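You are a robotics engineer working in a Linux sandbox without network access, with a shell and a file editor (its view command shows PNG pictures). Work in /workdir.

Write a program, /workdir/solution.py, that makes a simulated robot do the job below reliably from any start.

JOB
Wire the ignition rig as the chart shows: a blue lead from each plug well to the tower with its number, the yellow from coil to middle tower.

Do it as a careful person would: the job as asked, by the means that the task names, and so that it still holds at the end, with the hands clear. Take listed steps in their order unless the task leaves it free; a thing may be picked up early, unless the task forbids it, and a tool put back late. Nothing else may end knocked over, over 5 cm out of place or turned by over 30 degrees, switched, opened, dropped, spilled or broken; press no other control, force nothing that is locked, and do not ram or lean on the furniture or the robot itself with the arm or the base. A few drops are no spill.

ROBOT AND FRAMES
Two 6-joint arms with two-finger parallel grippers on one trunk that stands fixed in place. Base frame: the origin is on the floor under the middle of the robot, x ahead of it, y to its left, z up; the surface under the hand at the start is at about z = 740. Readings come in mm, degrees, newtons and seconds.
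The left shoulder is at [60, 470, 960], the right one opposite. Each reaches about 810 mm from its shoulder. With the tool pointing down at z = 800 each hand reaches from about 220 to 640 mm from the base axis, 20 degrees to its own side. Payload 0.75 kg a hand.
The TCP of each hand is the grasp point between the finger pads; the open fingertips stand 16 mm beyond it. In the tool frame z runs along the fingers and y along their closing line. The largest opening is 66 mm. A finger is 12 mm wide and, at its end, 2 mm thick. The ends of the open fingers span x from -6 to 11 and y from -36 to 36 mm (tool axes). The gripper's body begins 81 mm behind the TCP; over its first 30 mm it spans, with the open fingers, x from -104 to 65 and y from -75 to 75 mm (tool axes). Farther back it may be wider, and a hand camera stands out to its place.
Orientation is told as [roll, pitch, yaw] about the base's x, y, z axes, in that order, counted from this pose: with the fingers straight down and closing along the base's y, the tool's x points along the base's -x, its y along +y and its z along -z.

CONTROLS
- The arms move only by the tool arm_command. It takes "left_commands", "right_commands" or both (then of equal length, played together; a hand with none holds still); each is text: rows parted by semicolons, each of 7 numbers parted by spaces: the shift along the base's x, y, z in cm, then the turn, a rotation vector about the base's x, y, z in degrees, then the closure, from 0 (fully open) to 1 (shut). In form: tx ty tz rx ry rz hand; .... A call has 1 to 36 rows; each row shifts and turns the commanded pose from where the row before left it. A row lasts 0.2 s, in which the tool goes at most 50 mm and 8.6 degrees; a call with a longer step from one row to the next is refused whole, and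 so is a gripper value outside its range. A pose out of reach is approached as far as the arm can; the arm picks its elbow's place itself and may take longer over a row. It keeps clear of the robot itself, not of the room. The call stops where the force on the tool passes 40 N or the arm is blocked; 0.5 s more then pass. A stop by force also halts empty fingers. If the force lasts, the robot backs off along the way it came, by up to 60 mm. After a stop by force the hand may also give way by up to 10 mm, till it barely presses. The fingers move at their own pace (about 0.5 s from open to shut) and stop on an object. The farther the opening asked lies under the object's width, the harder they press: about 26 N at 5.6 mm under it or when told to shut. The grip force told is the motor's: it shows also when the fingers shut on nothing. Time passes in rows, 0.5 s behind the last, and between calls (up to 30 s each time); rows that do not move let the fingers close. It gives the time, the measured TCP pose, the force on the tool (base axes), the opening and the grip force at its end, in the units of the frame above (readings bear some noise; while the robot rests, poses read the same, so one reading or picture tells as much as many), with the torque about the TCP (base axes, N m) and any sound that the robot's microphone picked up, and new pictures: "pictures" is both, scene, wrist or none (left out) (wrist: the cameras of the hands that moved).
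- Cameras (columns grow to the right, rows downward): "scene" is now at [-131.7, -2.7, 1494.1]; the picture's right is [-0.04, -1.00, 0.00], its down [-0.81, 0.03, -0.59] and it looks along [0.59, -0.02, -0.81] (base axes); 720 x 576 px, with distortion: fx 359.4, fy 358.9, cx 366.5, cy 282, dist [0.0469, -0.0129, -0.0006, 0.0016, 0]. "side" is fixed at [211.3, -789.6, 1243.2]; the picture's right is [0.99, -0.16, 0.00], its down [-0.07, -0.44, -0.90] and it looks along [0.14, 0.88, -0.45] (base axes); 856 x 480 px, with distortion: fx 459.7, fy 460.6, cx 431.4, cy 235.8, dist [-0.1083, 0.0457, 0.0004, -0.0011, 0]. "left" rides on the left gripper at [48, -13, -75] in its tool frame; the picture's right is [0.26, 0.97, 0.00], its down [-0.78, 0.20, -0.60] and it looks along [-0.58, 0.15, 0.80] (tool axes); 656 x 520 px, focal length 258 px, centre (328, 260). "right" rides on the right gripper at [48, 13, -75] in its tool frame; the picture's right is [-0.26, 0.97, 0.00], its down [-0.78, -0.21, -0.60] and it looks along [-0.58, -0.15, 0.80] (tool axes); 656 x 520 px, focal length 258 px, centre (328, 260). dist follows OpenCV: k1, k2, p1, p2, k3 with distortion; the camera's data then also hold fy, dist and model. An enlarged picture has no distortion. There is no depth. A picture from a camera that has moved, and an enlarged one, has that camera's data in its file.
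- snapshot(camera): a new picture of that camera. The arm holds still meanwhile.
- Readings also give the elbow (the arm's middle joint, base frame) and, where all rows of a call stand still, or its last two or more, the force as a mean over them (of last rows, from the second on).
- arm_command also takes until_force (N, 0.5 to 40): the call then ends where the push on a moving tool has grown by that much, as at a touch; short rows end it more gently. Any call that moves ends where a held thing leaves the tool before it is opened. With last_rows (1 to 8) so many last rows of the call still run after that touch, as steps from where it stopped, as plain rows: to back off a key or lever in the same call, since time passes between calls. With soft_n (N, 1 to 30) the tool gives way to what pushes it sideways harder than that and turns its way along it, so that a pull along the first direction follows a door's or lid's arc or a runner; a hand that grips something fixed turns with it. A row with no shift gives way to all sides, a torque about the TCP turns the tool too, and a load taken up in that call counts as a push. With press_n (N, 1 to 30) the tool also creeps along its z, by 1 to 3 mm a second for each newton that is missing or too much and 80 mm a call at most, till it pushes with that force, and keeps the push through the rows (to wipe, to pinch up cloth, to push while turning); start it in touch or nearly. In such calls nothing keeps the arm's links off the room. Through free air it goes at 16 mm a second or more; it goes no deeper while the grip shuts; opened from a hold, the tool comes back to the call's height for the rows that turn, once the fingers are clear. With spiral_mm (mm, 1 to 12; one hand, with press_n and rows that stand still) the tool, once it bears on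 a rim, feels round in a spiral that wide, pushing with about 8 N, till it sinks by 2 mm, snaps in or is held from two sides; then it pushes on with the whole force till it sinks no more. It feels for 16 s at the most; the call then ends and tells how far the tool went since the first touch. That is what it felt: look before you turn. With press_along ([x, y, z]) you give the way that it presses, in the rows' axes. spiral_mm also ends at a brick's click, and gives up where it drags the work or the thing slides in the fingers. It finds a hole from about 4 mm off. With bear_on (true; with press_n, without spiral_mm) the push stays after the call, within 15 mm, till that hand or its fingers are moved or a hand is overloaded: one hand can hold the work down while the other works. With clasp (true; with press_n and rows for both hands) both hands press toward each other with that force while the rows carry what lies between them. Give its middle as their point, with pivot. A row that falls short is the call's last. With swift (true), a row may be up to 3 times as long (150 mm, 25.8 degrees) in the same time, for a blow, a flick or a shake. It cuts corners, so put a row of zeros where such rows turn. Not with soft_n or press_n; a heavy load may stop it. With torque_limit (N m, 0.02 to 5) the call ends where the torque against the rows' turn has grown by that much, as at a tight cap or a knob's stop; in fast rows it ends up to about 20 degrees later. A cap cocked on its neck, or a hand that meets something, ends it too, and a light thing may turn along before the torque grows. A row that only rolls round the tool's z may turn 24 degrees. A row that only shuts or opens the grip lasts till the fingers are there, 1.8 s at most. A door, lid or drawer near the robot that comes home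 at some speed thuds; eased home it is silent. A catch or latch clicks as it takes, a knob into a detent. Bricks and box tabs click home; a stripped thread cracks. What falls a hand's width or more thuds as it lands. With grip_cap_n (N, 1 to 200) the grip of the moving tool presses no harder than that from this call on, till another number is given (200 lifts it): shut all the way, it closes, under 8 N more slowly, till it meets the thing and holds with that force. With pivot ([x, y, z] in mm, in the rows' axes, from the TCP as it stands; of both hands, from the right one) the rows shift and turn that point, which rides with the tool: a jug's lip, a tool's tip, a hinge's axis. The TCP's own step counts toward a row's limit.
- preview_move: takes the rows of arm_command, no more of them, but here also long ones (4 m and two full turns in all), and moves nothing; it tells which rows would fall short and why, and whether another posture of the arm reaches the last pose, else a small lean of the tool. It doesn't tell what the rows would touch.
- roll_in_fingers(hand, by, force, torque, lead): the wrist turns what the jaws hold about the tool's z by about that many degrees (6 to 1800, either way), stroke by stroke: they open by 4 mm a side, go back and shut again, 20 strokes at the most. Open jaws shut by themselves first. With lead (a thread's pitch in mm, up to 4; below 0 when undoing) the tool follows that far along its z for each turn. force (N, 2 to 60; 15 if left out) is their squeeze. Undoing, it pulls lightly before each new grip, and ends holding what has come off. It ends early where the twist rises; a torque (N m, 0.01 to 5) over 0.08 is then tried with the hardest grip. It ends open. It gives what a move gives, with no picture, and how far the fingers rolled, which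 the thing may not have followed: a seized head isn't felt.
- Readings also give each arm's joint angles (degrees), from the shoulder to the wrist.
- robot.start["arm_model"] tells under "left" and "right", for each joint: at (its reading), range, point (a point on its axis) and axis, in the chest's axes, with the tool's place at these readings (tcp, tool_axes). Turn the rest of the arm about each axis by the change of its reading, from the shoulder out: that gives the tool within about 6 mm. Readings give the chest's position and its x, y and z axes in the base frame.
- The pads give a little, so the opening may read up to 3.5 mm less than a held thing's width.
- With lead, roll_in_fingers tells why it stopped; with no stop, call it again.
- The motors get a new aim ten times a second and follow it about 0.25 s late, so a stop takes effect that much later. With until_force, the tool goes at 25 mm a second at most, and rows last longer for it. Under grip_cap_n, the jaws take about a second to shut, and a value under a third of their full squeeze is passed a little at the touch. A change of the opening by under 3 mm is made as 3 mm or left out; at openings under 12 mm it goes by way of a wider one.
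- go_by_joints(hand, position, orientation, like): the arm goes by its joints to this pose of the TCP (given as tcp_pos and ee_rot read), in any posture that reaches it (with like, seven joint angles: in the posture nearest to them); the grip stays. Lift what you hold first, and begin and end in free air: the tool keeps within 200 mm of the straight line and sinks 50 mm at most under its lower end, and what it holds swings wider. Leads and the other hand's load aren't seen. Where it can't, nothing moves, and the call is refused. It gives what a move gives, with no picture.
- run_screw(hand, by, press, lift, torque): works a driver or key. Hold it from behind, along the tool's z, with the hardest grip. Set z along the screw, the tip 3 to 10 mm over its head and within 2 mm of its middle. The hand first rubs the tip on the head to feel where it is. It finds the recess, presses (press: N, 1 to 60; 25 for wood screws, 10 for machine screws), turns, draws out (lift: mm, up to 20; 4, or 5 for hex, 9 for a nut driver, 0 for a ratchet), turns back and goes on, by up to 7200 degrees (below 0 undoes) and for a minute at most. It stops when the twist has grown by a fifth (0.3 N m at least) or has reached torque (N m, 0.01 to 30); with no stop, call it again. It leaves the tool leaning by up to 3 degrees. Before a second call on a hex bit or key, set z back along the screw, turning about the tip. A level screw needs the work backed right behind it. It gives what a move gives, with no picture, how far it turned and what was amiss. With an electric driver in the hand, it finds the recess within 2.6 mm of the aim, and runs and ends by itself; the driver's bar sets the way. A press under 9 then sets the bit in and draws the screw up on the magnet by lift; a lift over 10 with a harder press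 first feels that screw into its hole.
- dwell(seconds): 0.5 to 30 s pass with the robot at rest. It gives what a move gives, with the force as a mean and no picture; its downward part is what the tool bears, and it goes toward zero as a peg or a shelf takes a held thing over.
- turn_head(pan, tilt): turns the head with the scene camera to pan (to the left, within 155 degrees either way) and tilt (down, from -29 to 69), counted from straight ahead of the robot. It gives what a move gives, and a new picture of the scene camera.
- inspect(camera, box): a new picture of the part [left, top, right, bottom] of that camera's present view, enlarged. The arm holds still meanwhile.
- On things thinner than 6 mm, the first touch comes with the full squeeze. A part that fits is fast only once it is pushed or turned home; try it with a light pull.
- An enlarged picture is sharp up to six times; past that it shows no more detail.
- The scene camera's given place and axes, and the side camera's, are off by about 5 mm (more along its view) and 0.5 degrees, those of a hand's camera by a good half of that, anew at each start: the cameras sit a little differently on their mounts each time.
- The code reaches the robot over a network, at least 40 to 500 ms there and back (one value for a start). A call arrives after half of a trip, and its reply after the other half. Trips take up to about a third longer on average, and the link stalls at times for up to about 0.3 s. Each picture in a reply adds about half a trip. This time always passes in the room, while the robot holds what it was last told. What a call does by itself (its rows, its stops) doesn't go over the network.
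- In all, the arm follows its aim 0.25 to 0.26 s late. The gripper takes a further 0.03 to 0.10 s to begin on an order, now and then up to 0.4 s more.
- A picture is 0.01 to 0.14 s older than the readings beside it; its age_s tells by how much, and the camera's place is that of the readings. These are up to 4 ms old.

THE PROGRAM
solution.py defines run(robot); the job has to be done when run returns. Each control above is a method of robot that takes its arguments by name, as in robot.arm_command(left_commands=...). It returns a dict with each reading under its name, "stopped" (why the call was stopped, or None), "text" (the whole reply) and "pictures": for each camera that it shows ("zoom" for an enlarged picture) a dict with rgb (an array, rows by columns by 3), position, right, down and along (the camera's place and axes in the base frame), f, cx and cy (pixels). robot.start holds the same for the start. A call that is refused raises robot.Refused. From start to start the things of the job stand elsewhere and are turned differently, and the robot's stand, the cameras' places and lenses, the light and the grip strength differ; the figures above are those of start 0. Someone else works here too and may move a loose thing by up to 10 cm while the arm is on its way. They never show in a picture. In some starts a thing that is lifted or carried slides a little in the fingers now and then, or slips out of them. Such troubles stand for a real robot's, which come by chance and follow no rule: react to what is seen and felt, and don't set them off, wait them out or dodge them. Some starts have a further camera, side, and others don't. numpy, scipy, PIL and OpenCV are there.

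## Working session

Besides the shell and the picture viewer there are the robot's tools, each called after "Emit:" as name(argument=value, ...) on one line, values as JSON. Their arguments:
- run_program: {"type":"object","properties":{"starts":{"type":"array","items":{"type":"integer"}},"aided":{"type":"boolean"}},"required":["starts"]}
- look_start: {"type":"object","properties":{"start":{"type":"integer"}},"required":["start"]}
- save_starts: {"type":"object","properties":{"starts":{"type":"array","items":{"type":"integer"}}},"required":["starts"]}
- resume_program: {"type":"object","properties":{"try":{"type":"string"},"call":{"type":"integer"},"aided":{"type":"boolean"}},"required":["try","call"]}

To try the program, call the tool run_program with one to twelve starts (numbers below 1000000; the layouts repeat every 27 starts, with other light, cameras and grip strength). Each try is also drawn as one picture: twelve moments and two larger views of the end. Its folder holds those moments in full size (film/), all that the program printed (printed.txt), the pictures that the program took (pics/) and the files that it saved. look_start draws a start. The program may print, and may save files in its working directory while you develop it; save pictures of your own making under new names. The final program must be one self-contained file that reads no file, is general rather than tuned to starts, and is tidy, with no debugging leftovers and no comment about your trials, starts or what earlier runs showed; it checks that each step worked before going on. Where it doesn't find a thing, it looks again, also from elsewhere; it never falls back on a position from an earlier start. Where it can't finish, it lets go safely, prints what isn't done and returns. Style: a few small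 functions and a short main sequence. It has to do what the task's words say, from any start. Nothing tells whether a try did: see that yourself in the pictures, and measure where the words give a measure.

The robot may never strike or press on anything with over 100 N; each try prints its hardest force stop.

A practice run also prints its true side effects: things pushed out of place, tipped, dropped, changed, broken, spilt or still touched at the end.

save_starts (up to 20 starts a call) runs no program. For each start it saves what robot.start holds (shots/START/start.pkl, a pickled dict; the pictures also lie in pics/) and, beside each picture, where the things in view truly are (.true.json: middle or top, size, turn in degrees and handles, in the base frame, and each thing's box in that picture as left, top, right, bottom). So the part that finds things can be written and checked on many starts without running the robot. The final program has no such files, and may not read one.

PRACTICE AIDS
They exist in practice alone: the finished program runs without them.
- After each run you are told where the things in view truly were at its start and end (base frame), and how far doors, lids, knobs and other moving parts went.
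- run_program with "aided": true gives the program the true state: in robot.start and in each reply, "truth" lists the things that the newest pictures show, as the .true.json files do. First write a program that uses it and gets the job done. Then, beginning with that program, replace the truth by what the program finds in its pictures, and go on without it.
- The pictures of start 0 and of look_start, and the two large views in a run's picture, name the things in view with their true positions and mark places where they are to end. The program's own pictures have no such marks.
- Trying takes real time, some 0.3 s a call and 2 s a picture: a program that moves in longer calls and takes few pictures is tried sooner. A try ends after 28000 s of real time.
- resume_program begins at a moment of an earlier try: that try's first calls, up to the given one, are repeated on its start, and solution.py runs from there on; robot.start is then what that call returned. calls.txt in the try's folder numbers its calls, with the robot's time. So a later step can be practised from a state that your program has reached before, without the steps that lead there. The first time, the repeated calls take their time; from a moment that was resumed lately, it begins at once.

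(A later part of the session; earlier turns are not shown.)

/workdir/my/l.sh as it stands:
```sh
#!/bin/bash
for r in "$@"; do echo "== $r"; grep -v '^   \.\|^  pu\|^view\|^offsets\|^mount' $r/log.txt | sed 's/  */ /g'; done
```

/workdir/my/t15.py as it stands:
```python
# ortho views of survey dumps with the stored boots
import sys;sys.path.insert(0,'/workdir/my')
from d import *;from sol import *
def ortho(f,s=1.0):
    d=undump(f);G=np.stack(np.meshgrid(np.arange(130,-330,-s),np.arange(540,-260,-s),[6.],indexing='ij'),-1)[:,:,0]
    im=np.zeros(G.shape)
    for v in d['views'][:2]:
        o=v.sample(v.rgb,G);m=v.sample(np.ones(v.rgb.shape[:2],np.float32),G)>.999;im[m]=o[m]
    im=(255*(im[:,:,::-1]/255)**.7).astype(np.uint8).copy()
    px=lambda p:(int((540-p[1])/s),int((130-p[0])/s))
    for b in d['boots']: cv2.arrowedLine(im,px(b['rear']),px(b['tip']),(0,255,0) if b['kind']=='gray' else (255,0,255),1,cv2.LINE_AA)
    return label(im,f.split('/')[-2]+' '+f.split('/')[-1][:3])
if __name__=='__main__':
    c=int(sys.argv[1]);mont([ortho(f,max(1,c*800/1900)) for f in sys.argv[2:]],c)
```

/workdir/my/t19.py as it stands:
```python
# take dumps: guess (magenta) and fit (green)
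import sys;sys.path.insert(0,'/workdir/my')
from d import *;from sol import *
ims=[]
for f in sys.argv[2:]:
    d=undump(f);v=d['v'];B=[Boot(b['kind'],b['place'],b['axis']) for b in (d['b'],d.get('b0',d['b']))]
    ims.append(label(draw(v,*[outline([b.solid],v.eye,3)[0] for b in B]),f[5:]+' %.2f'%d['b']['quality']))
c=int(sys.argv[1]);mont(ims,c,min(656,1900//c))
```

Emit:
run_program(starts=[190,217,244,148,151,154,155,157,161])

```text
start 190: the program ran to its end; ended at 968 s after 731 calls; force stops 0; side effects: none; picture: runs/043_start190/film.png
truly, at the start (base frame, mm): ignition lead middle [283.0, -52.0, 745.0]; plug boot middle [273.0, 203.0, 749.0], turned -174.0 degrees; tower boot middle [293.0, -301.0, 748.0], turned 2.0 degrees; ignition lead middle [349.0, 64.0, 745.0]; plug boot middle [369.0, 317.0, 749.0], turned -11.0 degrees; tower boot middle [364.0, -184.0, 748.0], turned 13.0 degrees; ignition lead middle [415.0, -103.0, 749.0]; plug boot middle [526.0, 122.0, 759.0], turned -82.0 degrees; tower boot middle [372.0, -345.0, 748.0], turned 180.0 degrees; ignition lead middle [510.0, -91.0, 745.0]; plug boot middle [508.0, 164.0, 749.0], turned 4.0 degrees; tower boot middle [479.0, -337.0, 748.0], turned 168.0 degrees; coil lead middle [594.0, -108.0, 768.0]; tower boot middle [466.0, -3.0, 749.0], turned -137.0 degrees; tower boot middle [727.0, -185.0, 830.0], turned 67.0 degrees
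truly, at the end (base frame, mm): ignition lead middle [408.0, -85.0, 808.0]; plug boot middle [536.0, 30.0, 802.0], turned -92.0 degrees; tower boot middle [530.0, -201.0, 844.0], turned -109.0 degrees; ignition lead middle [428.0, 9.0, 802.0]; plug boot middle [536.0, 170.0, 802.0], turned -88.0 degrees; tower boot middle [530.0, -149.0, 844.0], turned 115.0 degrees; ignition lead middle [412.0, -23.0, 775.0]; plug boot middle [536.0, 100.0, 802.0], turned 89.0 degrees; tower boot middle [530.0, -149.0, 792.0], turned 100.0 degrees; ignition lead middle [402.0, -120.0, 775.0]; plug boot middle [536.0, -40.0, 802.0], turned -89.0 degrees; tower boot middle [530.0, -201.0, 792.0], turned -101.0 degrees; coil lead middle [440.0, -236.0, 802.0]; tower boot middle [530.0, -295.0, 802.0], turned 90.0 degrees; tower boot middle [530.0, -175.0, 818.0], turned -97.0 degrees; large tappet middle [310.0, 435.0, 754.0], turned -90.0 degrees
Setback: a boot sits badly in the fingers.
All five leads are plugged in.

start 217: the program ran to its end; ended at 1166 s after 858 calls; force stops 3, the hardest at 54 N; side effects: none; picture: runs/043_start217/film.png
truly, at the start (base frame, mm): ignition lead middle [283.0, -52.0, 745.0]; plug boot middle [273.0, 203.0, 749.0], turned -174.0 degrees; tower boot middle [293.0, -301.0, 748.0], turned 2.0 degrees; ignition lead middle [349.0, 64.0, 745.0]; plug boot middle [369.0, 317.0, 749.0], turned -11.0 degrees; tower boot middle [364.0, -184.0, 748.0], turned 13.0 degrees; ignition lead middle [415.0, -103.0, 749.0]; plug boot middle [526.0, 122.0, 759.0], turned -82.0 degrees; tower boot middle [372.0, -345.0, 748.0], turned 180.0 degrees; ignition lead middle [510.0, -91.0, 745.0]; plug boot middle [508.0,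 164.0, 749.0], turned 4.0 degrees; tower boot middle [479.0, -337.0, 748.0], turned 168.0 degrees; coil lead middle [594.0, -108.0, 768.0]; tower boot middle [466.0, -3.0, 749.0], turned -137.0 degrees; tower boot middle [727.0, -185.0, 830.0], turned 67.0 degrees; flange nut middle [435.0, 330.0, 746.0], turned -90.0 degrees
truly, at the end (base frame, mm): ignition lead middle [408.0, -86.0, 807.0]; plug boot middle [536.0, 30.0, 802.0], turned -89.0 degrees; tower boot middle [530.0, -201.0, 844.0], turned -94.0 degrees; ignition lead middle [428.0, 8.0, 801.0]; plug boot middle [536.0, 170.0, 802.0], turned -88.0 degrees; tower boot middle [530.0, -149.0, 844.0], turned 160.0 degrees; ignition lead middle [415.0, -39.0, 779.0]; plug boot middle [536.0, 100.0, 802.0], turned 90.0 degrees; tower boot middle [530.0, -149.0, 792.0], turned 91.0 degrees; ignition lead middle [401.0, -120.0, 776.0]; plug boot middle [536.0, -40.0, 802.0], turned -89.0 degrees; tower boot middle [530.0, -201.0, 792.0], turned -107.0 degrees; coil lead middle [438.0, -236.0, 808.0]; tower boot middle [530.0, -295.0, 802.0], turned -91.0 degrees; tower boot middle [530.0, -175.0, 818.0], turned 88.0 degrees; large tappet middle [310.0, 435.0, 754.0], turned -90.0 degrees
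Setback: a boot sits badly in the fingers.
Setback: the fingers hold a boot by its top only.
Setback: a boot sits badly in the fingers.
Setback: a boot sits badly in the fingers.
All five leads are plugged in.

start 244: the program ran to its end; ended at 1107 s after 688 calls; force stops 0; side effects: none; picture: runs/043_start244/film.png
truly, at the start (base frame, mm): ignition lead middle [283.0, -52.0, 745.0]; plug boot middle [273.0, 203.0, 749.0], turned -174.0 degrees; tower boot middle [293.0, -301.0, 748.0], turned 2.0 degrees; ignition lead middle [349.0, 64.0, 745.0]; plug boot middle [369.0, 317.0, 749.0], turned -11.0 degrees; tower boot middle [364.0, -184.0, 748.0], turned 13.0 degrees; ignition lead middle [415.0, -103.0, 749.0]; plug boot middle [526.0, 122.0, 759.0], turned -82.0 degrees; tower boot middle [372.0, -345.0, 748.0], turned 180.0 degrees; ignition lead middle [510.0, -91.0, 745.0]; plug boot middle [508.0, 164.0, 749.0], turned 4.0 degrees; tower boot middle [479.0, -337.0, 748.0], turned 168.0 degrees; coil lead middle [594.0, -108.0, 768.0]; tower boot middle [466.0, -3.0, 749.0], turned -137.0 degrees; tower boot middle [727.0, -185.0, 830.0], turned 67.0 degrees; flange nut middle [435.0, 330.0, 746.0], turned -90.0 degrees
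truly, at the end (base frame, mm): ignition lead middle [408.0, -85.0, 807.0]; plug boot middle [536.0, 30.0, 802.0], turned -87.0 degrees; tower boot middle [530.0, -201.0, 844.0], turned -172.0 degrees; ignition lead middle [428.0, 10.0, 801.0]; plug boot middle [536.0, 170.0, 802.0], turned 82.0 degrees; tower boot middle [530.0, -148.0, 844.0], turned 100.0 degrees; ignition lead middle [412.0, -22.0, 775.0]; plug boot middle [536.0, 100.0, 802.0], turned 89.0 degrees; tower boot middle [530.0, -149.0, 792.0], turned -93.0 degrees; ignition lead middle [402.0, -121.0, 774.0]; plug boot middle [536.0, -40.0, 802.0], turned -88.0 degrees; tower boot middle [530.0, -201.0, 792.0], turned 92.0 degrees; coil lead middle [440.0, -236.0, 802.0]; tower boot middle [530.0, -295.0, 802.0], turned 90.0 degrees; tower boot middle [530.0, -175.0, 818.0], turned -93.0 degrees; large tappet middle [310.0, 435.0, 754.0], turned -90.0 degrees
Setback: the fingers hold a boot by its top only.
All five leads are plugged in.

start 148: the program ran to its end; ended at 755 s after 652 calls; force stops 0; side effects: none; picture: runs/043_start148/film.png
truly, at the start (base frame, mm): ignition lead middle [223.0, 80.0, 745.0]; plug boot middle [222.0, 335.0, 749.0], turned -176.0 degrees; tower boot middle [224.0, -170.0, 748.0], turned 0.0 degrees; ignition lead middle [282.0, 16.0, 745.0]; plug boot middle [280.0, 271.0, 749.0], turned -176.0 degrees; tower boot middle [284.0, -233.0, 748.0], turned 0.0 degrees; ignition lead middle [460.0, 84.0, 745.0]; plug boot middle [460.0, 339.0, 749.0], turned -176.0 degrees; tower boot middle [460.0, -165.0, 748.0], turned -1.0 degrees; ignition lead middle [389.0, -2.0, 745.0]; plug boot middle [371.0, 252.0, 749.0], turned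 -172.0 degrees; tower boot middle [408.0, -251.0, 748.0], turned 4.0 degrees; coil lead middle [431.0, 21.0, 745.0]; tower boot middle [443.0, 190.0, 748.0], turned -4.0 degrees; tower boot middle [419.0, -148.0, 748.0], turned 176.0 degrees; flange nut middle [385.0, 430.0, 746.0], turned -90.0 degrees
truly, at the end (base frame, mm): ignition lead middle [358.0, 14.0, 809.0]; plug boot middle [486.0, 130.0, 802.0], turned -94.0 degrees; tower boot middle [480.0, -101.0, 844.0], turned -92.0 degrees; ignition lead middle [378.0, 110.0, 803.0]; plug boot middle [486.0, 270.0, 802.0], turned 87.0 degrees; tower boot middle [480.0, -48.0, 844.0], turned 128.0 degrees; ignition lead middle [361.0, 78.0, 775.0]; plug boot middle [486.0, 200.0, 802.0], turned -89.0 degrees; tower boot middle [480.0, -49.0, 792.0], turned -92.0 degrees; ignition lead middle [352.0, -19.0, 775.0]; plug boot middle [486.0, 60.0, 802.0], turned -56.0 degrees; tower boot middle [480.0, -101.0, 792.0], turned -92.0 degrees; coil lead middle [390.0, -136.0, 802.0]; tower boot middle [480.0, -195.0, 802.0], turned 90.0 degrees; tower boot middle [480.0, -75.0, 818.0], turned 95.0 degrees; flange nut middle [385.0, 430.0, 746.0], turned -90.0 degrees
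Setback: the fingers hold a boot by its top only.
All five leads are plugged in.

start 151: the program ran to its end; ended at 722 s after 593 calls; force stops 0; side effects: none; picture: runs/043_start151/film.png
truly, at the start (base frame, mm): ignition lead middle [239.0, -13.0, 745.0]; plug boot middle [230.0, 242.0, 749.0], turned -174.0 degrees; tower boot middle [247.0, -262.0, 748.0], turned 1.0 degrees; ignition lead middle [292.0, 29.0, 745.0]; plug boot middle [283.0, 284.0, 749.0], turned -174.0 degrees; tower boot middle [302.0, -220.0, 748.0], turned 1.0 degrees; ignition lead middle [325.0, -62.0, 745.0]; plug boot middle [339.0, 192.0, 749.0], turned -179.0 degrees; tower boot middle [312.0, -312.0, 748.0], turned -4.0 degrees; ignition lead middle [407.0, 14.0, 745.0]; plug boot middle [457.0, 265.0, 749.0], turned 171.0 degrees; tower boot middle [359.0, -230.0, 748.0], turned -12.0 degrees; coil lead middle [431.0, -71.0, 745.0]; tower boot middle [442.0, 98.0, 748.0], turned -4.0 degrees; tower boot middle [429.0, -241.0, 748.0], turned -179.0 degrees
truly, at the end (base frame, mm): ignition lead middle [358.0, -35.0, 808.0]; plug boot middle [486.0, 80.0, 802.0], turned -92.0 degrees; tower boot middle [480.0, -151.0, 844.0], turned -92.0 degrees; ignition lead middle [378.0, 60.0, 802.0]; plug boot middle [486.0, 220.0, 802.0], turned -89.0 degrees; tower boot middle [480.0, -99.0, 844.0], turned -100.0 degrees; ignition lead middle [352.0, -69.0, 773.0]; plug boot middle [486.0, 10.0, 802.0], turned 35.0 degrees; tower boot middle [480.0, -151.0, 792.0], turned 114.0 degrees; ignition lead middle [362.0, 28.0, 776.0]; plug boot middle [486.0, 150.0, 802.0], turned 90.0 degrees; tower boot middle [480.0, -99.0, 792.0], turned 109.0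 degrees; coil lead middle [390.0, -185.0, 803.0]; tower boot middle [480.0, -245.0, 802.0], turned 90.0 degrees; tower boot middle [480.0, -125.0, 818.0], turned 90.0 degrees; flange nut middle [385.0, 430.0, 746.0], turned -90.0 degrees
All five leads are plugged in.

start 154: the program ran to its end; ended at 824 s after 672 calls; force stops 0; side effects: none; picture: runs/043_start154/film.png
truly, at the start (base frame, mm): ignition lead middle [235.0, -20.0, 745.0]; plug boot middle [247.0, 235.0, 749.0], turned -179.0 degrees; tower boot middle [222.0, -269.0, 748.0], turned -4.0 degrees; ignition lead middle [285.0, -9.0, 745.0]; plug boot middle [297.0, 246.0, 749.0], turned -179.0 degrees; tower boot middle [274.0, -258.0, 748.0], turned -3.0 degrees; ignition lead middle [330.0, -22.0, 745.0]; plug boot middle [334.0, 233.0, 749.0], turned -177.0 degrees; tower boot middle [325.0, -271.0, 748.0], turned -2.0 degrees; ignition lead middle [401.0, -59.0, 745.0]; plug boot middle [373.0, 194.0, 749.0], turned -170.0 degrees; tower boot middle [429.0, -307.0, 748.0], turned 6.0 degrees; coil lead middle [463.0, -41.0, 745.0]; tower boot middle [462.0, 129.0, 748.0], turned 1.0 degrees; tower boot middle [465.0, -210.0, 748.0], turned -180.0 degrees; flange nut middle [385.0, 380.0, 746.0], turned -90.0 degrees
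truly, at the end (base frame, mm): ignition lead middle [358.0, -35.0, 807.0]; plug boot middle [486.0, 80.0, 802.0], turned -88.0 degrees; tower boot middle [480.0, -151.0, 843.0], turned -95.0 degrees; ignition lead middle [379.0, 60.0, 802.0]; plug boot middle [486.0, 220.0, 802.0], turned 89.0 degrees; tower boot middle [480.0, -98.0, 844.0], turned 159.0 degrees; ignition lead middle [352.0, -68.0, 773.0]; plug boot middle [486.0, 10.0, 802.0], turned 59.0 degrees; tower boot middle [480.0, -151.0, 792.0], turned -117.0 degrees; ignition lead middle [362.0, 27.0, 775.0]; plug boot middle [486.0, 150.0, 802.0], turned -88.0 degrees; tower boot middle [480.0, -99.0, 792.0], turned -95.0 degrees; coil lead middle [390.0, -185.0, 802.0]; tower boot middle [480.0, -245.0, 802.0], turned 92.0 degrees; tower boot middle [480.0, -125.0, 818.0], turned -113.0 degrees; flange nut middle [385.0, 430.0, 746.0], turned -90.0 degrees
All five leads are plugged in.

start 155: the program ran to its end; ended at 877 s after 627 calls; force stops 0; side effects: none; picture: runs/043_start155/film.png
truly, at the start (base frame, mm): ignition lead middle [234.0, 66.0, 745.0]; plug boot middle [224.0, 320.0, 749.0], turned -174.0 degrees; tower boot middle [244.0, -184.0, 748.0], turned 2.0 degrees; ignition lead middle [291.0, 14.0, 745.0]; plug boot middle [286.0, 269.0, 749.0], turned -175.0 degrees; tower boot middle [296.0, -236.0, 748.0], turned 0.0 degrees; ignition lead middle [456.0, 16.0, 745.0]; plug boot middle [442.0, 271.0, 749.0], turned -173.0 degrees; tower boot middle [468.0, -233.0, 748.0], turned 2.0 degrees; ignition lead middle [369.0, -31.0, 745.0]; plug boot middle [379.0, 224.0, 749.0], turned -179.0 degrees; tower boot middle [358.0, -280.0, 748.0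], turned -3.0 degrees; coil lead middle [423.0, -14.0, 745.0]; tower boot middle [431.0, 155.0, 748.0], turned -3.0 degrees; tower boot middle [415.0, -184.0, 748.0], turned 177.0 degrees; flange nut middle [385.0, 380.0, 746.0], turned -90.0 degrees
truly, at the end (base frame, mm): ignition lead middle [358.0, -35.0, 808.0]; plug boot middle [486.0, 80.0, 802.0], turned -93.0 degrees; tower boot middle [480.0, -151.0, 844.0], turned -92.0 degrees; ignition lead middle [378.0, 59.0, 802.0]; plug boot middle [486.0, 220.0, 802.0], turned -87.0 degrees; tower boot middle [480.0, -98.0, 844.0], turned 114.0 degrees; ignition lead middle [362.0, 27.0, 776.0]; plug boot middle [486.0, 150.0, 802.0], turned 90.0 degrees; tower boot middle [480.0, -99.0, 792.0], turned 92.0 degrees; ignition lead middle [352.0, -69.0, 774.0]; plug boot middle [486.0, 10.0, 802.0], turned -85.0 degrees; tower boot middle [480.0, -151.0, 792.0], turned 111.0 degrees; coil lead middle [390.0, -185.0, 802.0]; tower boot middle [480.0, -245.0, 802.0], turned 90.0 degrees; tower boot middle [480.0, -125.0, 818.0], turned -94.0 degrees; large tappet middle [260.0, 485.0, 754.0], turned -90.0 degrees
All five leads are plugged in.

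start 157: the program ran to its end; ended at 979 s after 655 calls; force stops 0; side effects: none; picture: runs/043_start157/film.png
truly, at the start (base frame, mm): ignition lead middle [242.0, -24.0, 745.0]; plug boot middle [232.0, 230.0, 749.0], turned -174.0 degrees; tower boot middle [252.0, -274.0, 748.0], turned 2.0 degrees; ignition lead middle [294.0, 34.0, 745.0]; plug boot middle [292.0, 289.0, 749.0], turned -176.0 degrees; tower boot middle [295.0, -216.0, 748.0], turned 0.0 degrees; ignition lead middle [336.0, -22.0, 745.0]; plug boot middle [331.0, 233.0, 749.0], turned -175.0 degrees; tower boot middle [340.0, -271.0, 748.0], turned 0.0 degrees; ignition lead middle [415.0, -23.0, 745.0]; plug boot middle [409.0, 232.0, 749.0], turned -175.0 degrees; tower boot middle [421.0, -272.0, 748.0], turned 1.0 degrees; coil lead middle [448.0, -25.0, 745.0]; tower boot middle [454.0, 145.0, 748.0], turned -2.0 degrees; tower boot middle [443.0, -194.0, 748.0], turned 178.0 degrees; flange nut middle [385.0, 380.0, 746.0], turned -90.0 degrees
truly, at the end (base frame, mm): ignition lead middle [358.0, -36.0, 808.0]; plug boot middle [486.0, 80.0, 802.0], turned -90.0 degrees; tower boot middle [480.0, -151.0, 844.0], turned -94.0 degrees; ignition lead middle [378.0, 60.0, 802.0]; plug boot middle [486.0, 220.0, 802.0], turned 90.0 degrees; tower boot middle [480.0, -98.0, 844.0], turned 93.0 degrees; ignition lead middle [352.0, -69.0, 774.0]; plug boot middle [486.0, 10.0, 802.0], turned -86.0 degrees; tower boot middle [480.0, -151.0, 792.0], turned -93.0 degrees; ignition lead middle [361.0, 26.0, 775.0]; plug boot middle [486.0, 150.0, 802.0], turned -89.0 degrees; tower boot middle [480.0, -99.0, 792.0], turned -94.0 degrees; coil lead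 middle [390.0, -185.0, 803.0]; tower boot middle [480.0, -245.0, 802.0], turned 93.0 degrees; tower boot middle [480.0, -125.0, 818.0], turned -136.0 degrees; flange nut middle [385.0, 430.0, 746.0], turned -90.0 degrees
Setback: the fingers have missed a boot.
All five leads are plugged in.

start 161: the program ran to its end; ended at 720 s after 590 calls; force stops 0; side effects: none; picture: runs/043_start161/film.png
truly, at the start (base frame, mm): ignition lead middle [244.0, 44.0, 745.0]; plug boot middle [230.0, 299.0, 749.0], turned -173.0 degrees; tower boot middle [258.0, -205.0, 748.0], turned 3.0 degrees; ignition lead middle [347.0, 70.0, 745.0]; plug boot middle [338.0, 325.0, 749.0], turned -174.0 degrees; tower boot middle [355.0, -179.0, 748.0], turned 1.0 degrees; ignition lead middle [314.0, -55.0, 745.0]; plug boot middle [312.0, 200.0, 749.0], turned -176.0 degrees; tower boot middle [315.0, -305.0, 748.0], turned 0.0 degrees; ignition lead middle [399.0, -24.0, 745.0]; plug boot middle [397.0, 231.0, 749.0], turned -176.0 degrees; tower boot middle [401.0, -273.0, 748.0], turned 0.0 degrees; coil lead middle [459.0, 14.0, 745.0]; tower boot middle [450.0, 183.0, 748.0], turned 3.0 degrees; tower boot middle [468.0, -155.0, 748.0], turned -177.0 degrees; flange nut middle [385.0, 380.0, 746.0], turned -90.0 degrees
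truly, at the end (base frame, mm): ignition lead middle [358.0, -36.0, 807.0]; plug boot middle [486.0, 80.0, 802.0], turned -86.0 degrees; tower boot middle [480.0, -151.0, 844.0], turned -93.0 degrees; ignition lead middle [352.0, -69.0, 775.0]; plug boot middle [486.0, 10.0, 802.0], turned 75.0 degrees; tower boot middle [480.0, -151.0, 792.0], turned 72.0 degrees; ignition lead middle [379.0, 59.0, 802.0]; plug boot middle [486.0, 220.0, 802.0], turned 85.0 degrees; tower boot middle [480.0, -99.0, 844.0], turned 96.0 degrees; ignition lead middle [362.0, 27.0, 775.0]; plug boot middle [486.0, 150.0, 802.0], turned 16.0 degrees; tower boot middle [480.0, -99.0, 792.0], turned -113.0 degrees; coil lead middle [390.0, -186.0, 803.0]; tower boot middle [480.0, -245.0, 802.0], turned 90.0 degrees; tower boot middle [480.0, -125.0, 818.0], turned 90.0 degrees; flange nut middle [385.0, 430.0, 746.0], turned -90.0 degrees
All five leads are plugged in.
```

```bash
cd /workdir; cp -r src src_043; my/l.sh runs/043_start217 | grep -v '^doubts\|^laden\|^crossing' | cut -c1-230
```

```text
== runs/043_start217
head [ 543.8 -172.5 739.8] [ 0. 0. -0.1] 0.45
survey 11 4 bb(-176,482)79 bb(-270,367)91 bg(-61,-158)-99 yg(-72,167)134 bg(-178,-5)-81 bg(-251,-123)-89 bg(-168,-167)-89 bb(-34,328)89 bb(-13,290)54
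covers 1.00 True
lane [-228. -90. 0.]
tug left (array([-221., 430., 0.]), 90)
take 13 left gray [-75.5 166.3 10.4] off [-3.2 -1.6 2.2] yaw 137 pitch -14 q 0.26 [0.12, -0.47, -0.88]
take 14 left gray [-81.7 167.7 12.3] off [-9.3 -0.2 4.1] yaw 136 pitch -6 q 0.32 [0.12, -0.46, -0.88]
held [ 3.9 1.3 11.7] 10.00
survey 15 2 bg(-67,-138)-72 yg(-228,438)96 yg(-116,130)-60 bb(-176,482)79 bg(-170,-166)-89 bb(-270,367)91 bg(-178,-5)-80 bg(-249,-123)-86 bb(-28,335)66 bb(-29,299)58
covers 0.32 True
lane [-228. -90. 0.]
take 17 left gray [-230.4 437.2 9.1] off [-2.2 -1. 0.8] yaw 96 pitch 1 q 0.39 [-0.03, 0.31, -0.95]
held [ 3.4 -0.4 10.8] 10.00
take 18 right gray [-125.3 131.5 16.7] off [-9.2 0.8 8.4] yaw -60 pitch 1 q 0.37 [0.1, -0.2, -0.98]
held [2.5 0. 9.6] 10.20
survey 19 2 bg(-67,-138)-72 bb(-176,482)79 bb(-270,366)91 yg(-227,-91)-89 bg(-249,-122)-87 bg(-171,-166)-93 bg(-177,-5)-77 yg(-227,238)89 bb(-29,301)58 bb(-28,336)66
covers 0.00 False
tug right (array([-213., -165., 0.]), -90)
take 21 right gray [-230.4 -90.5 9.6] off [-3. 0.7 1.3] yaw -90 pitch 1 q 0.40 [0.0, -0.32, -0.95]
held [ 2.6 -1.1 11.4] 10.40
survey 22 2 bg(-67,-138)-72 bb(-176,482)79 bb(-270,367)91 yg(-208,-165)-88 bg(-171,-165)-93 bg(-249,-122)-87 bg(-176,-5)-77 yg(-221,164)93 bb(-28,335)66 bb(-29,301)57
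covers 0.00 False
check 0
survey 24 2 bg(-67,-138)-72 bb(-176,482)79 bb(-270,367)91 yg(-208,-166)-88 bg(-171,-166)-93 bg(-249,-123)-86 bg(-176,-5)-76 yg(-221,164)94 bb(-28,336)66 bb(-29,301)57
take 26 left black [-43. 298.5 20.5] off [-13.8 -2.9 12.2] yaw 58 pitch 10 q 0.31 [0.53, 0.15, -0.84]
held [ 2.3 -0.9 13.5] 11.20
take 27 right gray [-175.1 -161.9 10.1] off [-3.6 4.2 1.8] yaw -96 pitch 1 q 0.39 [-0.03, -0.3, -0.95]
held [ 3.9 -0.4 10.6] 10.00
sight 28 tower 2 held [ 4.4 -0.5 10.2] tilt 20 dtip [ 0.5 -0.9 -0.3] 0.39 socket [-0. 0.3 0.6] 0.22 gap 15.50
SNAP 17 [15.3 0.2 0.1] [15.8 0.1 -0.6]
sight 29 well 2 held [-3.2 1.1 12.4] tilt 27 dtip [-6.1 1.3 -2.3] 0.29 socket [ 0.3 -0.5 0.3] 0.12 gap 17.20
SNAP 20 [26.7 0.8 -0.4] [27. 1.2 -0.7]
check 2
survey 30 2 bg(-66,-138)-73 bb(-176,482)79 bb(-270,367)91 bg(-178,-5)-81 yg(-208,-165)-89 bg(-249,-123)-87 yg(-221,164)94 bb(-26,335)67
tug right (array([-168.6, -160. , 0. ]), -90)
take 31 right gray [-181.8 -5.3 9.3] off [-3.2 0.3 0.9] yaw -83 pitch 1 q 0.40 [0.04, -0.32, -0.95]
held [ 4.1 -2.5 11.4] 10.40
check 2
survey 32 2 bg(-66,-138)-73 bb(-270,367)91 yg(-208,-165)-89 bg(-249,-122)-87 bg(-167,-162)-89 yg(-221,164)94 bb(-27,335)66 bb(-193,327)90
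take 33 left black [-30. 334. 10.2] off [-3. -1.9 2. ] yaw 68 pitch 1 q 0.38 [0.53, -0.01, -0.85]
held [ 1.4 2.2 15.2] 11.20
take 34 right gray [ -70.4 -137.8 10.8] off [-3.5 1. 2.6] yaw -74 pitch 1 q 0.41 [0.1, -0.31, -0.95]
held [ 3.1 -1.2 10.8] 10.00
sight 35 tower 4 held [ 3.4 -0.6 10.4] tilt 18 dtip [-0. -0.9 -1.3] 0.37 socket [0.1 0.3 0.3] 0.21 gap 15.50
SNAP 17 [15.5 0.2 0.4] [15.8 0.4 -0.2]
sight 36 well 4 held [ 1.9 0.9 16.3] tilt -41 dtip [ 10.7 0.9 -38.3] 0.32 socket [-0. -0. -0.] 0.00 gap 17.20
TROUBLE a boot sits badly in the fingers
check 3
survey 37 2 bb(-240,316)83 bb(-270,366)91 bb(-154,350)75 bg(-249,-122)-82 yg(-247,156)94 yg(-212,-172)-81 bg(-196,-163)-73
take 38 left black [-157. 349.8 9.8] off [-2.4 -0.6 1.4] yaw 76 pitch 2 q 0.41 [0.07, 0.35, -0.93]
held [ 3.6 1.5 10.3] 11.60
sight 39 well 4 held [3.9 1. 9.5] tilt 21 dtip [0.7 1.4 0.1] 0.32 socket [0.4 0.3 0.5] 0.12 gap 17.20
EVENT 572.7 {'stopped': 'stopped in row 8 (left hand): the force on the tool passed its limit at 40 N (the readings are from after the stop); the commanded pose is now the 
SNAP 20 [26.8 -0.9 -2.7] [26.4 -1.9 -3.7]
check 4
survey 40 2 bb(-240,316)83 bb(-270,366)91 bg(-249,-122)-81 yg(-247,156)94 yg(-212,-172)-80 bg(-196,-163)-73
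take 41 right gray [-215.4 -171.5 9.6] off [-2.7 0.8 1.1] yaw -81 pitch 1 q 0.39 [0.05, -0.33, -0.94]
EVENT 596.3 {'stopped': 'stopped in row 1 (right hand): the force on the tool passed its limit at 54 N (the readings are from after the stop); the commanded pose is now the
EVENT 600.1 {'stopped': 'stopped in row 1 (right hand): the force on the tool passed its limit at 54 N (the readings are from after the stop); the commanded pose is now the
held [ 6.5 -7.2 21.3] 9.50
TROUBLE the fingers hold a boot by its top only
check 4
survey 42 2 yg(-100,-171)-66 yg(-234,128)113 bg(-139,-159)-76 bb(-270,366)91 bg(-249,-122)-81 bb(-228,320)92
take 43 right gray [-104.8 -170. 12.5] off [-4.6 2. 4.3] yaw -65 pitch -6 q 0.40 [0.09, -0.26, -0.96]
held [3.2 0.2 9.8] 10.00
sight 44 tower middle held [-17.8 -0.1 9.7] tilt 24 dtip [-20. -0.3 2.5] 0.16 socket [ 0.3 5.4 -4.5] 0.36 gap 10.00
TROUBLE a boot sits badly in the fingers
check 4
survey 45 2 yg(-218,-145)-113 bb(-270,367)90 bb(-253,264)95 bg(-252,-123)-84 yg(-54,155)62 bg(-171,-218)-80
take 46 right gray [-221.8 -144. 10.7] off [-3. 1.4 2.3] yaw -115 pitch -1 q 0.41 [-0.12, -0.26, -0.96]
held [ 3. -0.1 10.2] 10.00
sight 47 tower middle held [ 4.5 -0.4 9.7] tilt -21 dtip [ 1.7 -0.4 -25.3] 0.35 socket [0.1 0.1 1.2] 0.07 gap 15.30
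TROUBLE a boot sits badly in the fingers
check 4
survey 48 2 yg(-52,172)81 bb(-253,278)95 bb(-270,367)90 bg(-253,-123)-84 yg(-103,-154)-88 bg(-214,-209)-91
take 49 right gray [-110.1 -151.9 14.1] off [-6.3 2.8 6. ] yaw -86 pitch -10 q 0.40 [0.0, -0.22, -0.97]
held [ 0.9 -1.1 8.7] 10.00
sight 50 tower middle held [ 1.5 -0.5 8. ] tilt 20 dtip [ 0.7 -0.1 -0.5] 0.31 socket [0.1 0.4 0.6] 0.27 gap 15.10
SNAP 11 [14.9 0. -0.2] [15.2 0.3 -0.8]
check 5
survey 51 2 bb(-253,278)94 bb(-270,367)90 bg(-253,-122)-84 bg(-214,-209)-91
take 52 right gray [-146.8 -259.8 1.4] off [10.8 -9.4 -0.8] yaw -96 pitch -10 q 0.35 [-0.1, -0.12, -0.99]
held [ 2.5 -0.1 9.4] 9.90
sight 53 coil held [ 2.9 -0.5 8.5] tilt 22 dtip [ 0.8 -0.7 0.1] 0.35 socket [ 0.5 -0.2 0.5] 0.18 gap 15.30
SNAP 14 [15.5 0.8 -1. ] [16.1 0.5 -1.9]
check 6
survey 54 2 bb(-253,277)94 bb(-270,367)90 bg(-253,-123)-84 bg(-214,-209)-91
take 55 left black [-255.4 277.4 10. ] off [-1.5 -0.6 1.4] yaw 97 pitch 1 q 0.41 [-0.03, 0.3, -0.95]
held [ 6.2 -0.4 15.1] 11.20
take 56 right gray [-216.8 -208.8 9.8] off [-2.8 1. 1.5] yaw -92 pitch 1 q 0.39 [-0.01, -0.33, -0.95]
held [ 1.1 -2.2 11.8] 10.40
sight 57 tower 1 held [ 1.6 -0.6 11.1] tilt 20 dtip [ 0.7 -1.3 -0.3] 0.33 socket [0.2 0.3 0.2] 0.27 gap 15.60
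SNAP 17 [15. -0.4 0.3] [15.7 -0.4 -1.7]
sight 58 well 1 held [ 5.6 1. 14.7] tilt 18 dtip [-1.6 1.1 -3. ] 0.40 socket [ 0.1 -0.4 0.8] 0.18 gap 17.20
sight 59 well 1 held [ 5.6 1. 14.7] tilt 18 dtip [0.1 0. 0.1] 0.38 socket [ 0.6 0.1 -0.3] 0.19 gap 17.20
SNAP 14 [25.5 0.5 -0.1] [26.1 0.6 -1.4]
check 8
survey 60 2 bb(-274,365)93 bg(-253,-124)-84
take 61 left black [-276.7 364.5 9.7] off [-1.8 -1. 1.1] yaw 95 pitch 1 q 0.43 [-0.02, 0.32, -0.95]
held [ 2.7 0.3 10.2] 11.60
take 62 right gray [-257. -124.6 9.6] off [-3.8 -0.1 1.2] yaw -86 pitch 1 q 0.41 [0.03, -0.32, -0.95]
held [ 2.1 -1.2 11.4] 10.20
sight 63 tower 3 held [ 2.4 -0.6 10.9] tilt 18 dtip [-0.1 -0.7 -1.7] 0.38 socket [ 0.4 -0.3 0.3] 0.22 gap 15.10
sight 64 tower 3 held [ 2.5 -0.6 10.9] tilt 18 dtip [ 0. 0. -0.1] 0.36 socket [0.3 0.3 0.4] 0.21 gap 15.10
SNAP 11 [14.1 -0.4 -0.1] [15.1 -0.2 -0.3]
sight 65 well 3 held [ 1.6 1.4 12.2] tilt 17 dtip [-1.7 0.7 0.2] 0.28 socket [ 0.1 -1.6 0. ] 0.08 gap 11.20
sight 66 well 3 held [3.3 0.9 9. ] tilt 20 dtip [ 2.4 0.2 -1.1] 0.32 socket [ 0.6 -0.3 0.3] 0.18 gap 17.20
sight 67 well 3 held [3.3 0.9 8.9] tilt 20 dtip [ 0. -0.1 -0.1] 0.32 socket [ 0.7 -0.6 0.6] 0.19 gap 17.20
SNAP 14 [26.4 0.2 -2.1] [26.8 0.3 -2.8]
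check 10
survey 68 2 
```

```bash
cd /workdir; sed 's/  */ /g' runs/043_start217/log.txt | grep -A22 '^take 41' | cut -c1-150; sed 's/  */ /g' runs/043_start217/log.txt | grep -B12 -A6 '^EVENT 572' | cut -c1-150;  python3 my/t15.py 2 runs/043_start217/0{32,40,42,45}_survey.pkl; cp my/a.png my/b.png; python3 my/t19.py 2 runs/043_start217/041_take.pkl runs/043_start217/043_take.pkl
```

```text
take 41 right gray [-215.4 -171.5 9.6] off [-2.7 0.8 1.1] yaw -81 pitch 1 q 0.39 [0.05, -0.33, -0.94]
 . 592.0 r [-216.9 -171.5 47.1] lag [ 0.1 1.5 -0.8 0.1 0.1 0.1] F [-4. -1.6 2.1] gap 27.50 
 . 592.9 r [-216.6 -171.1 35.7] lag [ 0. 1.8 -0.9 0.2 -0.3 0.1] F [-4.5 -3.1 7.4] gap 27.40 
 . 593.7 r [-214.1 -170. 32.6] lag [-0.2 2.6 -1. 0.5 -0.5 -0.4] F [-4.5 -4.2 16.5] gap 27.20 
 . 594.6 r [-211.2 -169. 31.7] lag [ 0.2 3.4 0. 0.7 -0.7 -0.4] F [ 0.9 -2. 24.9] gap 27.70 
 . 595.4 r [-209.8 -168.7 30.7] lag [ 0.5 4. 0.6 0.7 -1.1 -0. ] F [-0.5 -1.6 38. ] gap 27.00 
EVENT 596.3 {'stopped': 'stopped in row 1 (right hand): the force on the tool passed its limit at 54 N (the readings are from after the stop); the com
 . 596.3 r [-210.4 -168.4 32.1] lag [0. 0. 0. 0. 0. 0.] F [-4.2 0.5 11.8] gap 27.40 {'stopped': 'stopped in row 1 (right hand): the force on the tool 
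laden False True [ 30.7 21.5 128.7 -30.4 42.7 130.3]
 . 597.4 r [-209.9 -169.1 32.7] lag [ 0.1 0.1 0.1 0. -0.2 0.2] F [-2.7 0.3 10.5] gap 18.40 
 . 598.2 r [-209.7 -169. 32. ] lag [ 0. 2.1 -0.1 0.3 -0.5 -0.1] F [-4.7 -3. 22.7] gap 18.50 
 . 599.1 r [-209. -169.1 30.6] lag [ 0.4 2.6 1.2 0.5 -1.2 -0.2] F [-1.5 0.8 39.3] gap 18.90 
EVENT 600.1 {'stopped': 'stopped in row 1 (right hand): the force on the tool passed its limit at 54 N (the readings are from after the stop); the com
 . 600.1 r [-209.3 -169. 32.1] lag [0. 0. 0. 0. 0. 0.] F [-4.1 -0.5 11.8] gap 18.20 {'stopped': 'stopped in row 1 (right hand): the force on the tool 
 . 601.1 r [-209.5 -169.3 32.2] lag [-0. 0. -0. 0. -0.1 0.1] F [-0.5 -0.7 1.3] gap 9.50 
held [ 6.5 -7.2 21.3] 9.50
TROUBLE the fingers hold a boot by its top only
 . 601.9 l [-207.1 596.6 282.3] lag [ 1.2 -0.4 3.3 -1.5 -2.7 1.5] F [ 0.9 -0.4 1. ] gap 27.20 
 . 603.4 l [-205.5 596. 325.5] lag [-0.3 -2.2 -0. -0.1 0.1 0.1] F [ 0.1 -0.5 -1.5] gap 27.20 
 . 604.3 l [-205.5 596. 325.5] lag [-0.1 -1.5 -0.4 -0.1 0.1 0.1] F [ 1.4 -0.2 -1. ] gap 27.20 
 . 605.3 l [-212.7 599. 258.4] lag [ 0.8 1.1 -0. -0.2 -0.6 1. ] F [-0.5 0.3 1.3] gap 27.20 
 . 607.5 r [-111. -161.5 130.5] lag [-0.5 -0.9 -0.8 0.2 0.6 -0.2] F [-3.6 -1.5 -1.8] gap 9.20 
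 . 609.1 r [-110.4 -166.7 51.8] lag [ 0.2 -0.2 0.9 -0.1 -0.4 0.3] F [1.3 0. 2.1] gap 9.20 
 . 559.0 l [-28.2 138.4 73.1] lag [-1.8 -0.7 -0.1 -0.1 -0.6 -0.6] F [-12. 2.7 2. ] gap 17.20 
 push 8 [16.9 -1. -2.3] [-0.9 -0.9] [0.3 0.1 0.1] [-12. 2.7 2. ]
 . 561.2 l [-27.7 138.8 72.7] lag [-2.4 -0.7 -0.5 -0.6 -0.6 -0.3] F [-16.9 3.8 3.4] gap 17.20 
 push 11 [17.4 -0.6 -2.7] [-0.4 -1.3] [0.3 0.1 0. ] [-16.9 3.8 3.4]
 . 563.5 l [-27. 139. 72.5] lag [-2.9 -0.8 -0.6 -1.1 -0.8 -0. ] F [-21.3 6.7 3.5] gap 17.20 
 push 14 [18.1 -0.6 -3. ] [-0.2 -1.5] [ 0.3 0.1 -0.1] [-21.3 6.7 3.5]
 . 565.7 l [-26.3 139.1 72.3] lag [-3.6 -0.8 -0.8 -1. -0.8 -0.4] F [-17.9 -2.5 2.1] gap 17.20 
 push 17 [18.8 -0.4 -3. ] [-0.2 -1.7] [ 0.3 -0. 0. ] [-17.9 -2.5 2.1]
 . 568.0 l [-21.3 139.2 71.7] lag [-3.9 -1.2 -0.7 -1.3 -0.1 0.2] F [-14.5 -5.9 7. ] gap 17.20 
 push 20 [23.9 -0.6 -2.9] [-0.1 -2.2] [-0. -0.9 -0.2] [-14.5 -5.9 7. ]
 . 570.4 l [-18.3 138.5 72.7] lag [-4.1 -1.5 0.5 -1.1 -1.9 -0.6] F [-26.8 9.5 2.6] gap 17.20 {'heard': 'snap'}
 push 20 [26.8 -0.9 -2.7] [-0.7 -1.3] [0.4 0. 0.1] [-26.8 9.5 2.6]
EVENT 572.7 {'stopped': 'stopped in row 8 (left hand): the force on the tool passed its limit at 40 N (the readings are from after the stop); the comm
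 . 572.7 l [-18.6 137.7 72.1] lag [0. 0. 0. 0. 0. 0.] F [-0.4 0.2 6.2] gap 17.20 {'stopped': 'stopped in row 8 (left hand): the force on the tool pass
SNAP 20 [26.8 -0.9 -2.7] [26.4 -1.9 -3.7]
 . 573.5 l [-18.8 138.4 73.2] lag [-0. -1.5 -0.1 0. -0.2 0.1] F [ 0.2 1.1 -9.7] gap 17.20 
 . 574.5 l [-17.5 137.6 74. ] lag [ 0.1 -1.5 0. -0.3 0.1 0.4] F [ 8.1 -8.4 -3. ] gap 27.20 
 . 576.0 l [-23.1 148. 130.1] lag [-0.1 -1. 2.3 0.6 -1.2 -1. ] F [ 5.9 -6. -2.2] gap 27.20 
 . 577.0 l [-21. 145.9 173.1] lag [-0.1 -2.3 0.9 0.1 -0.1 0.5] F [-0.3 -1.1 -2.5] gap 27.20 
```

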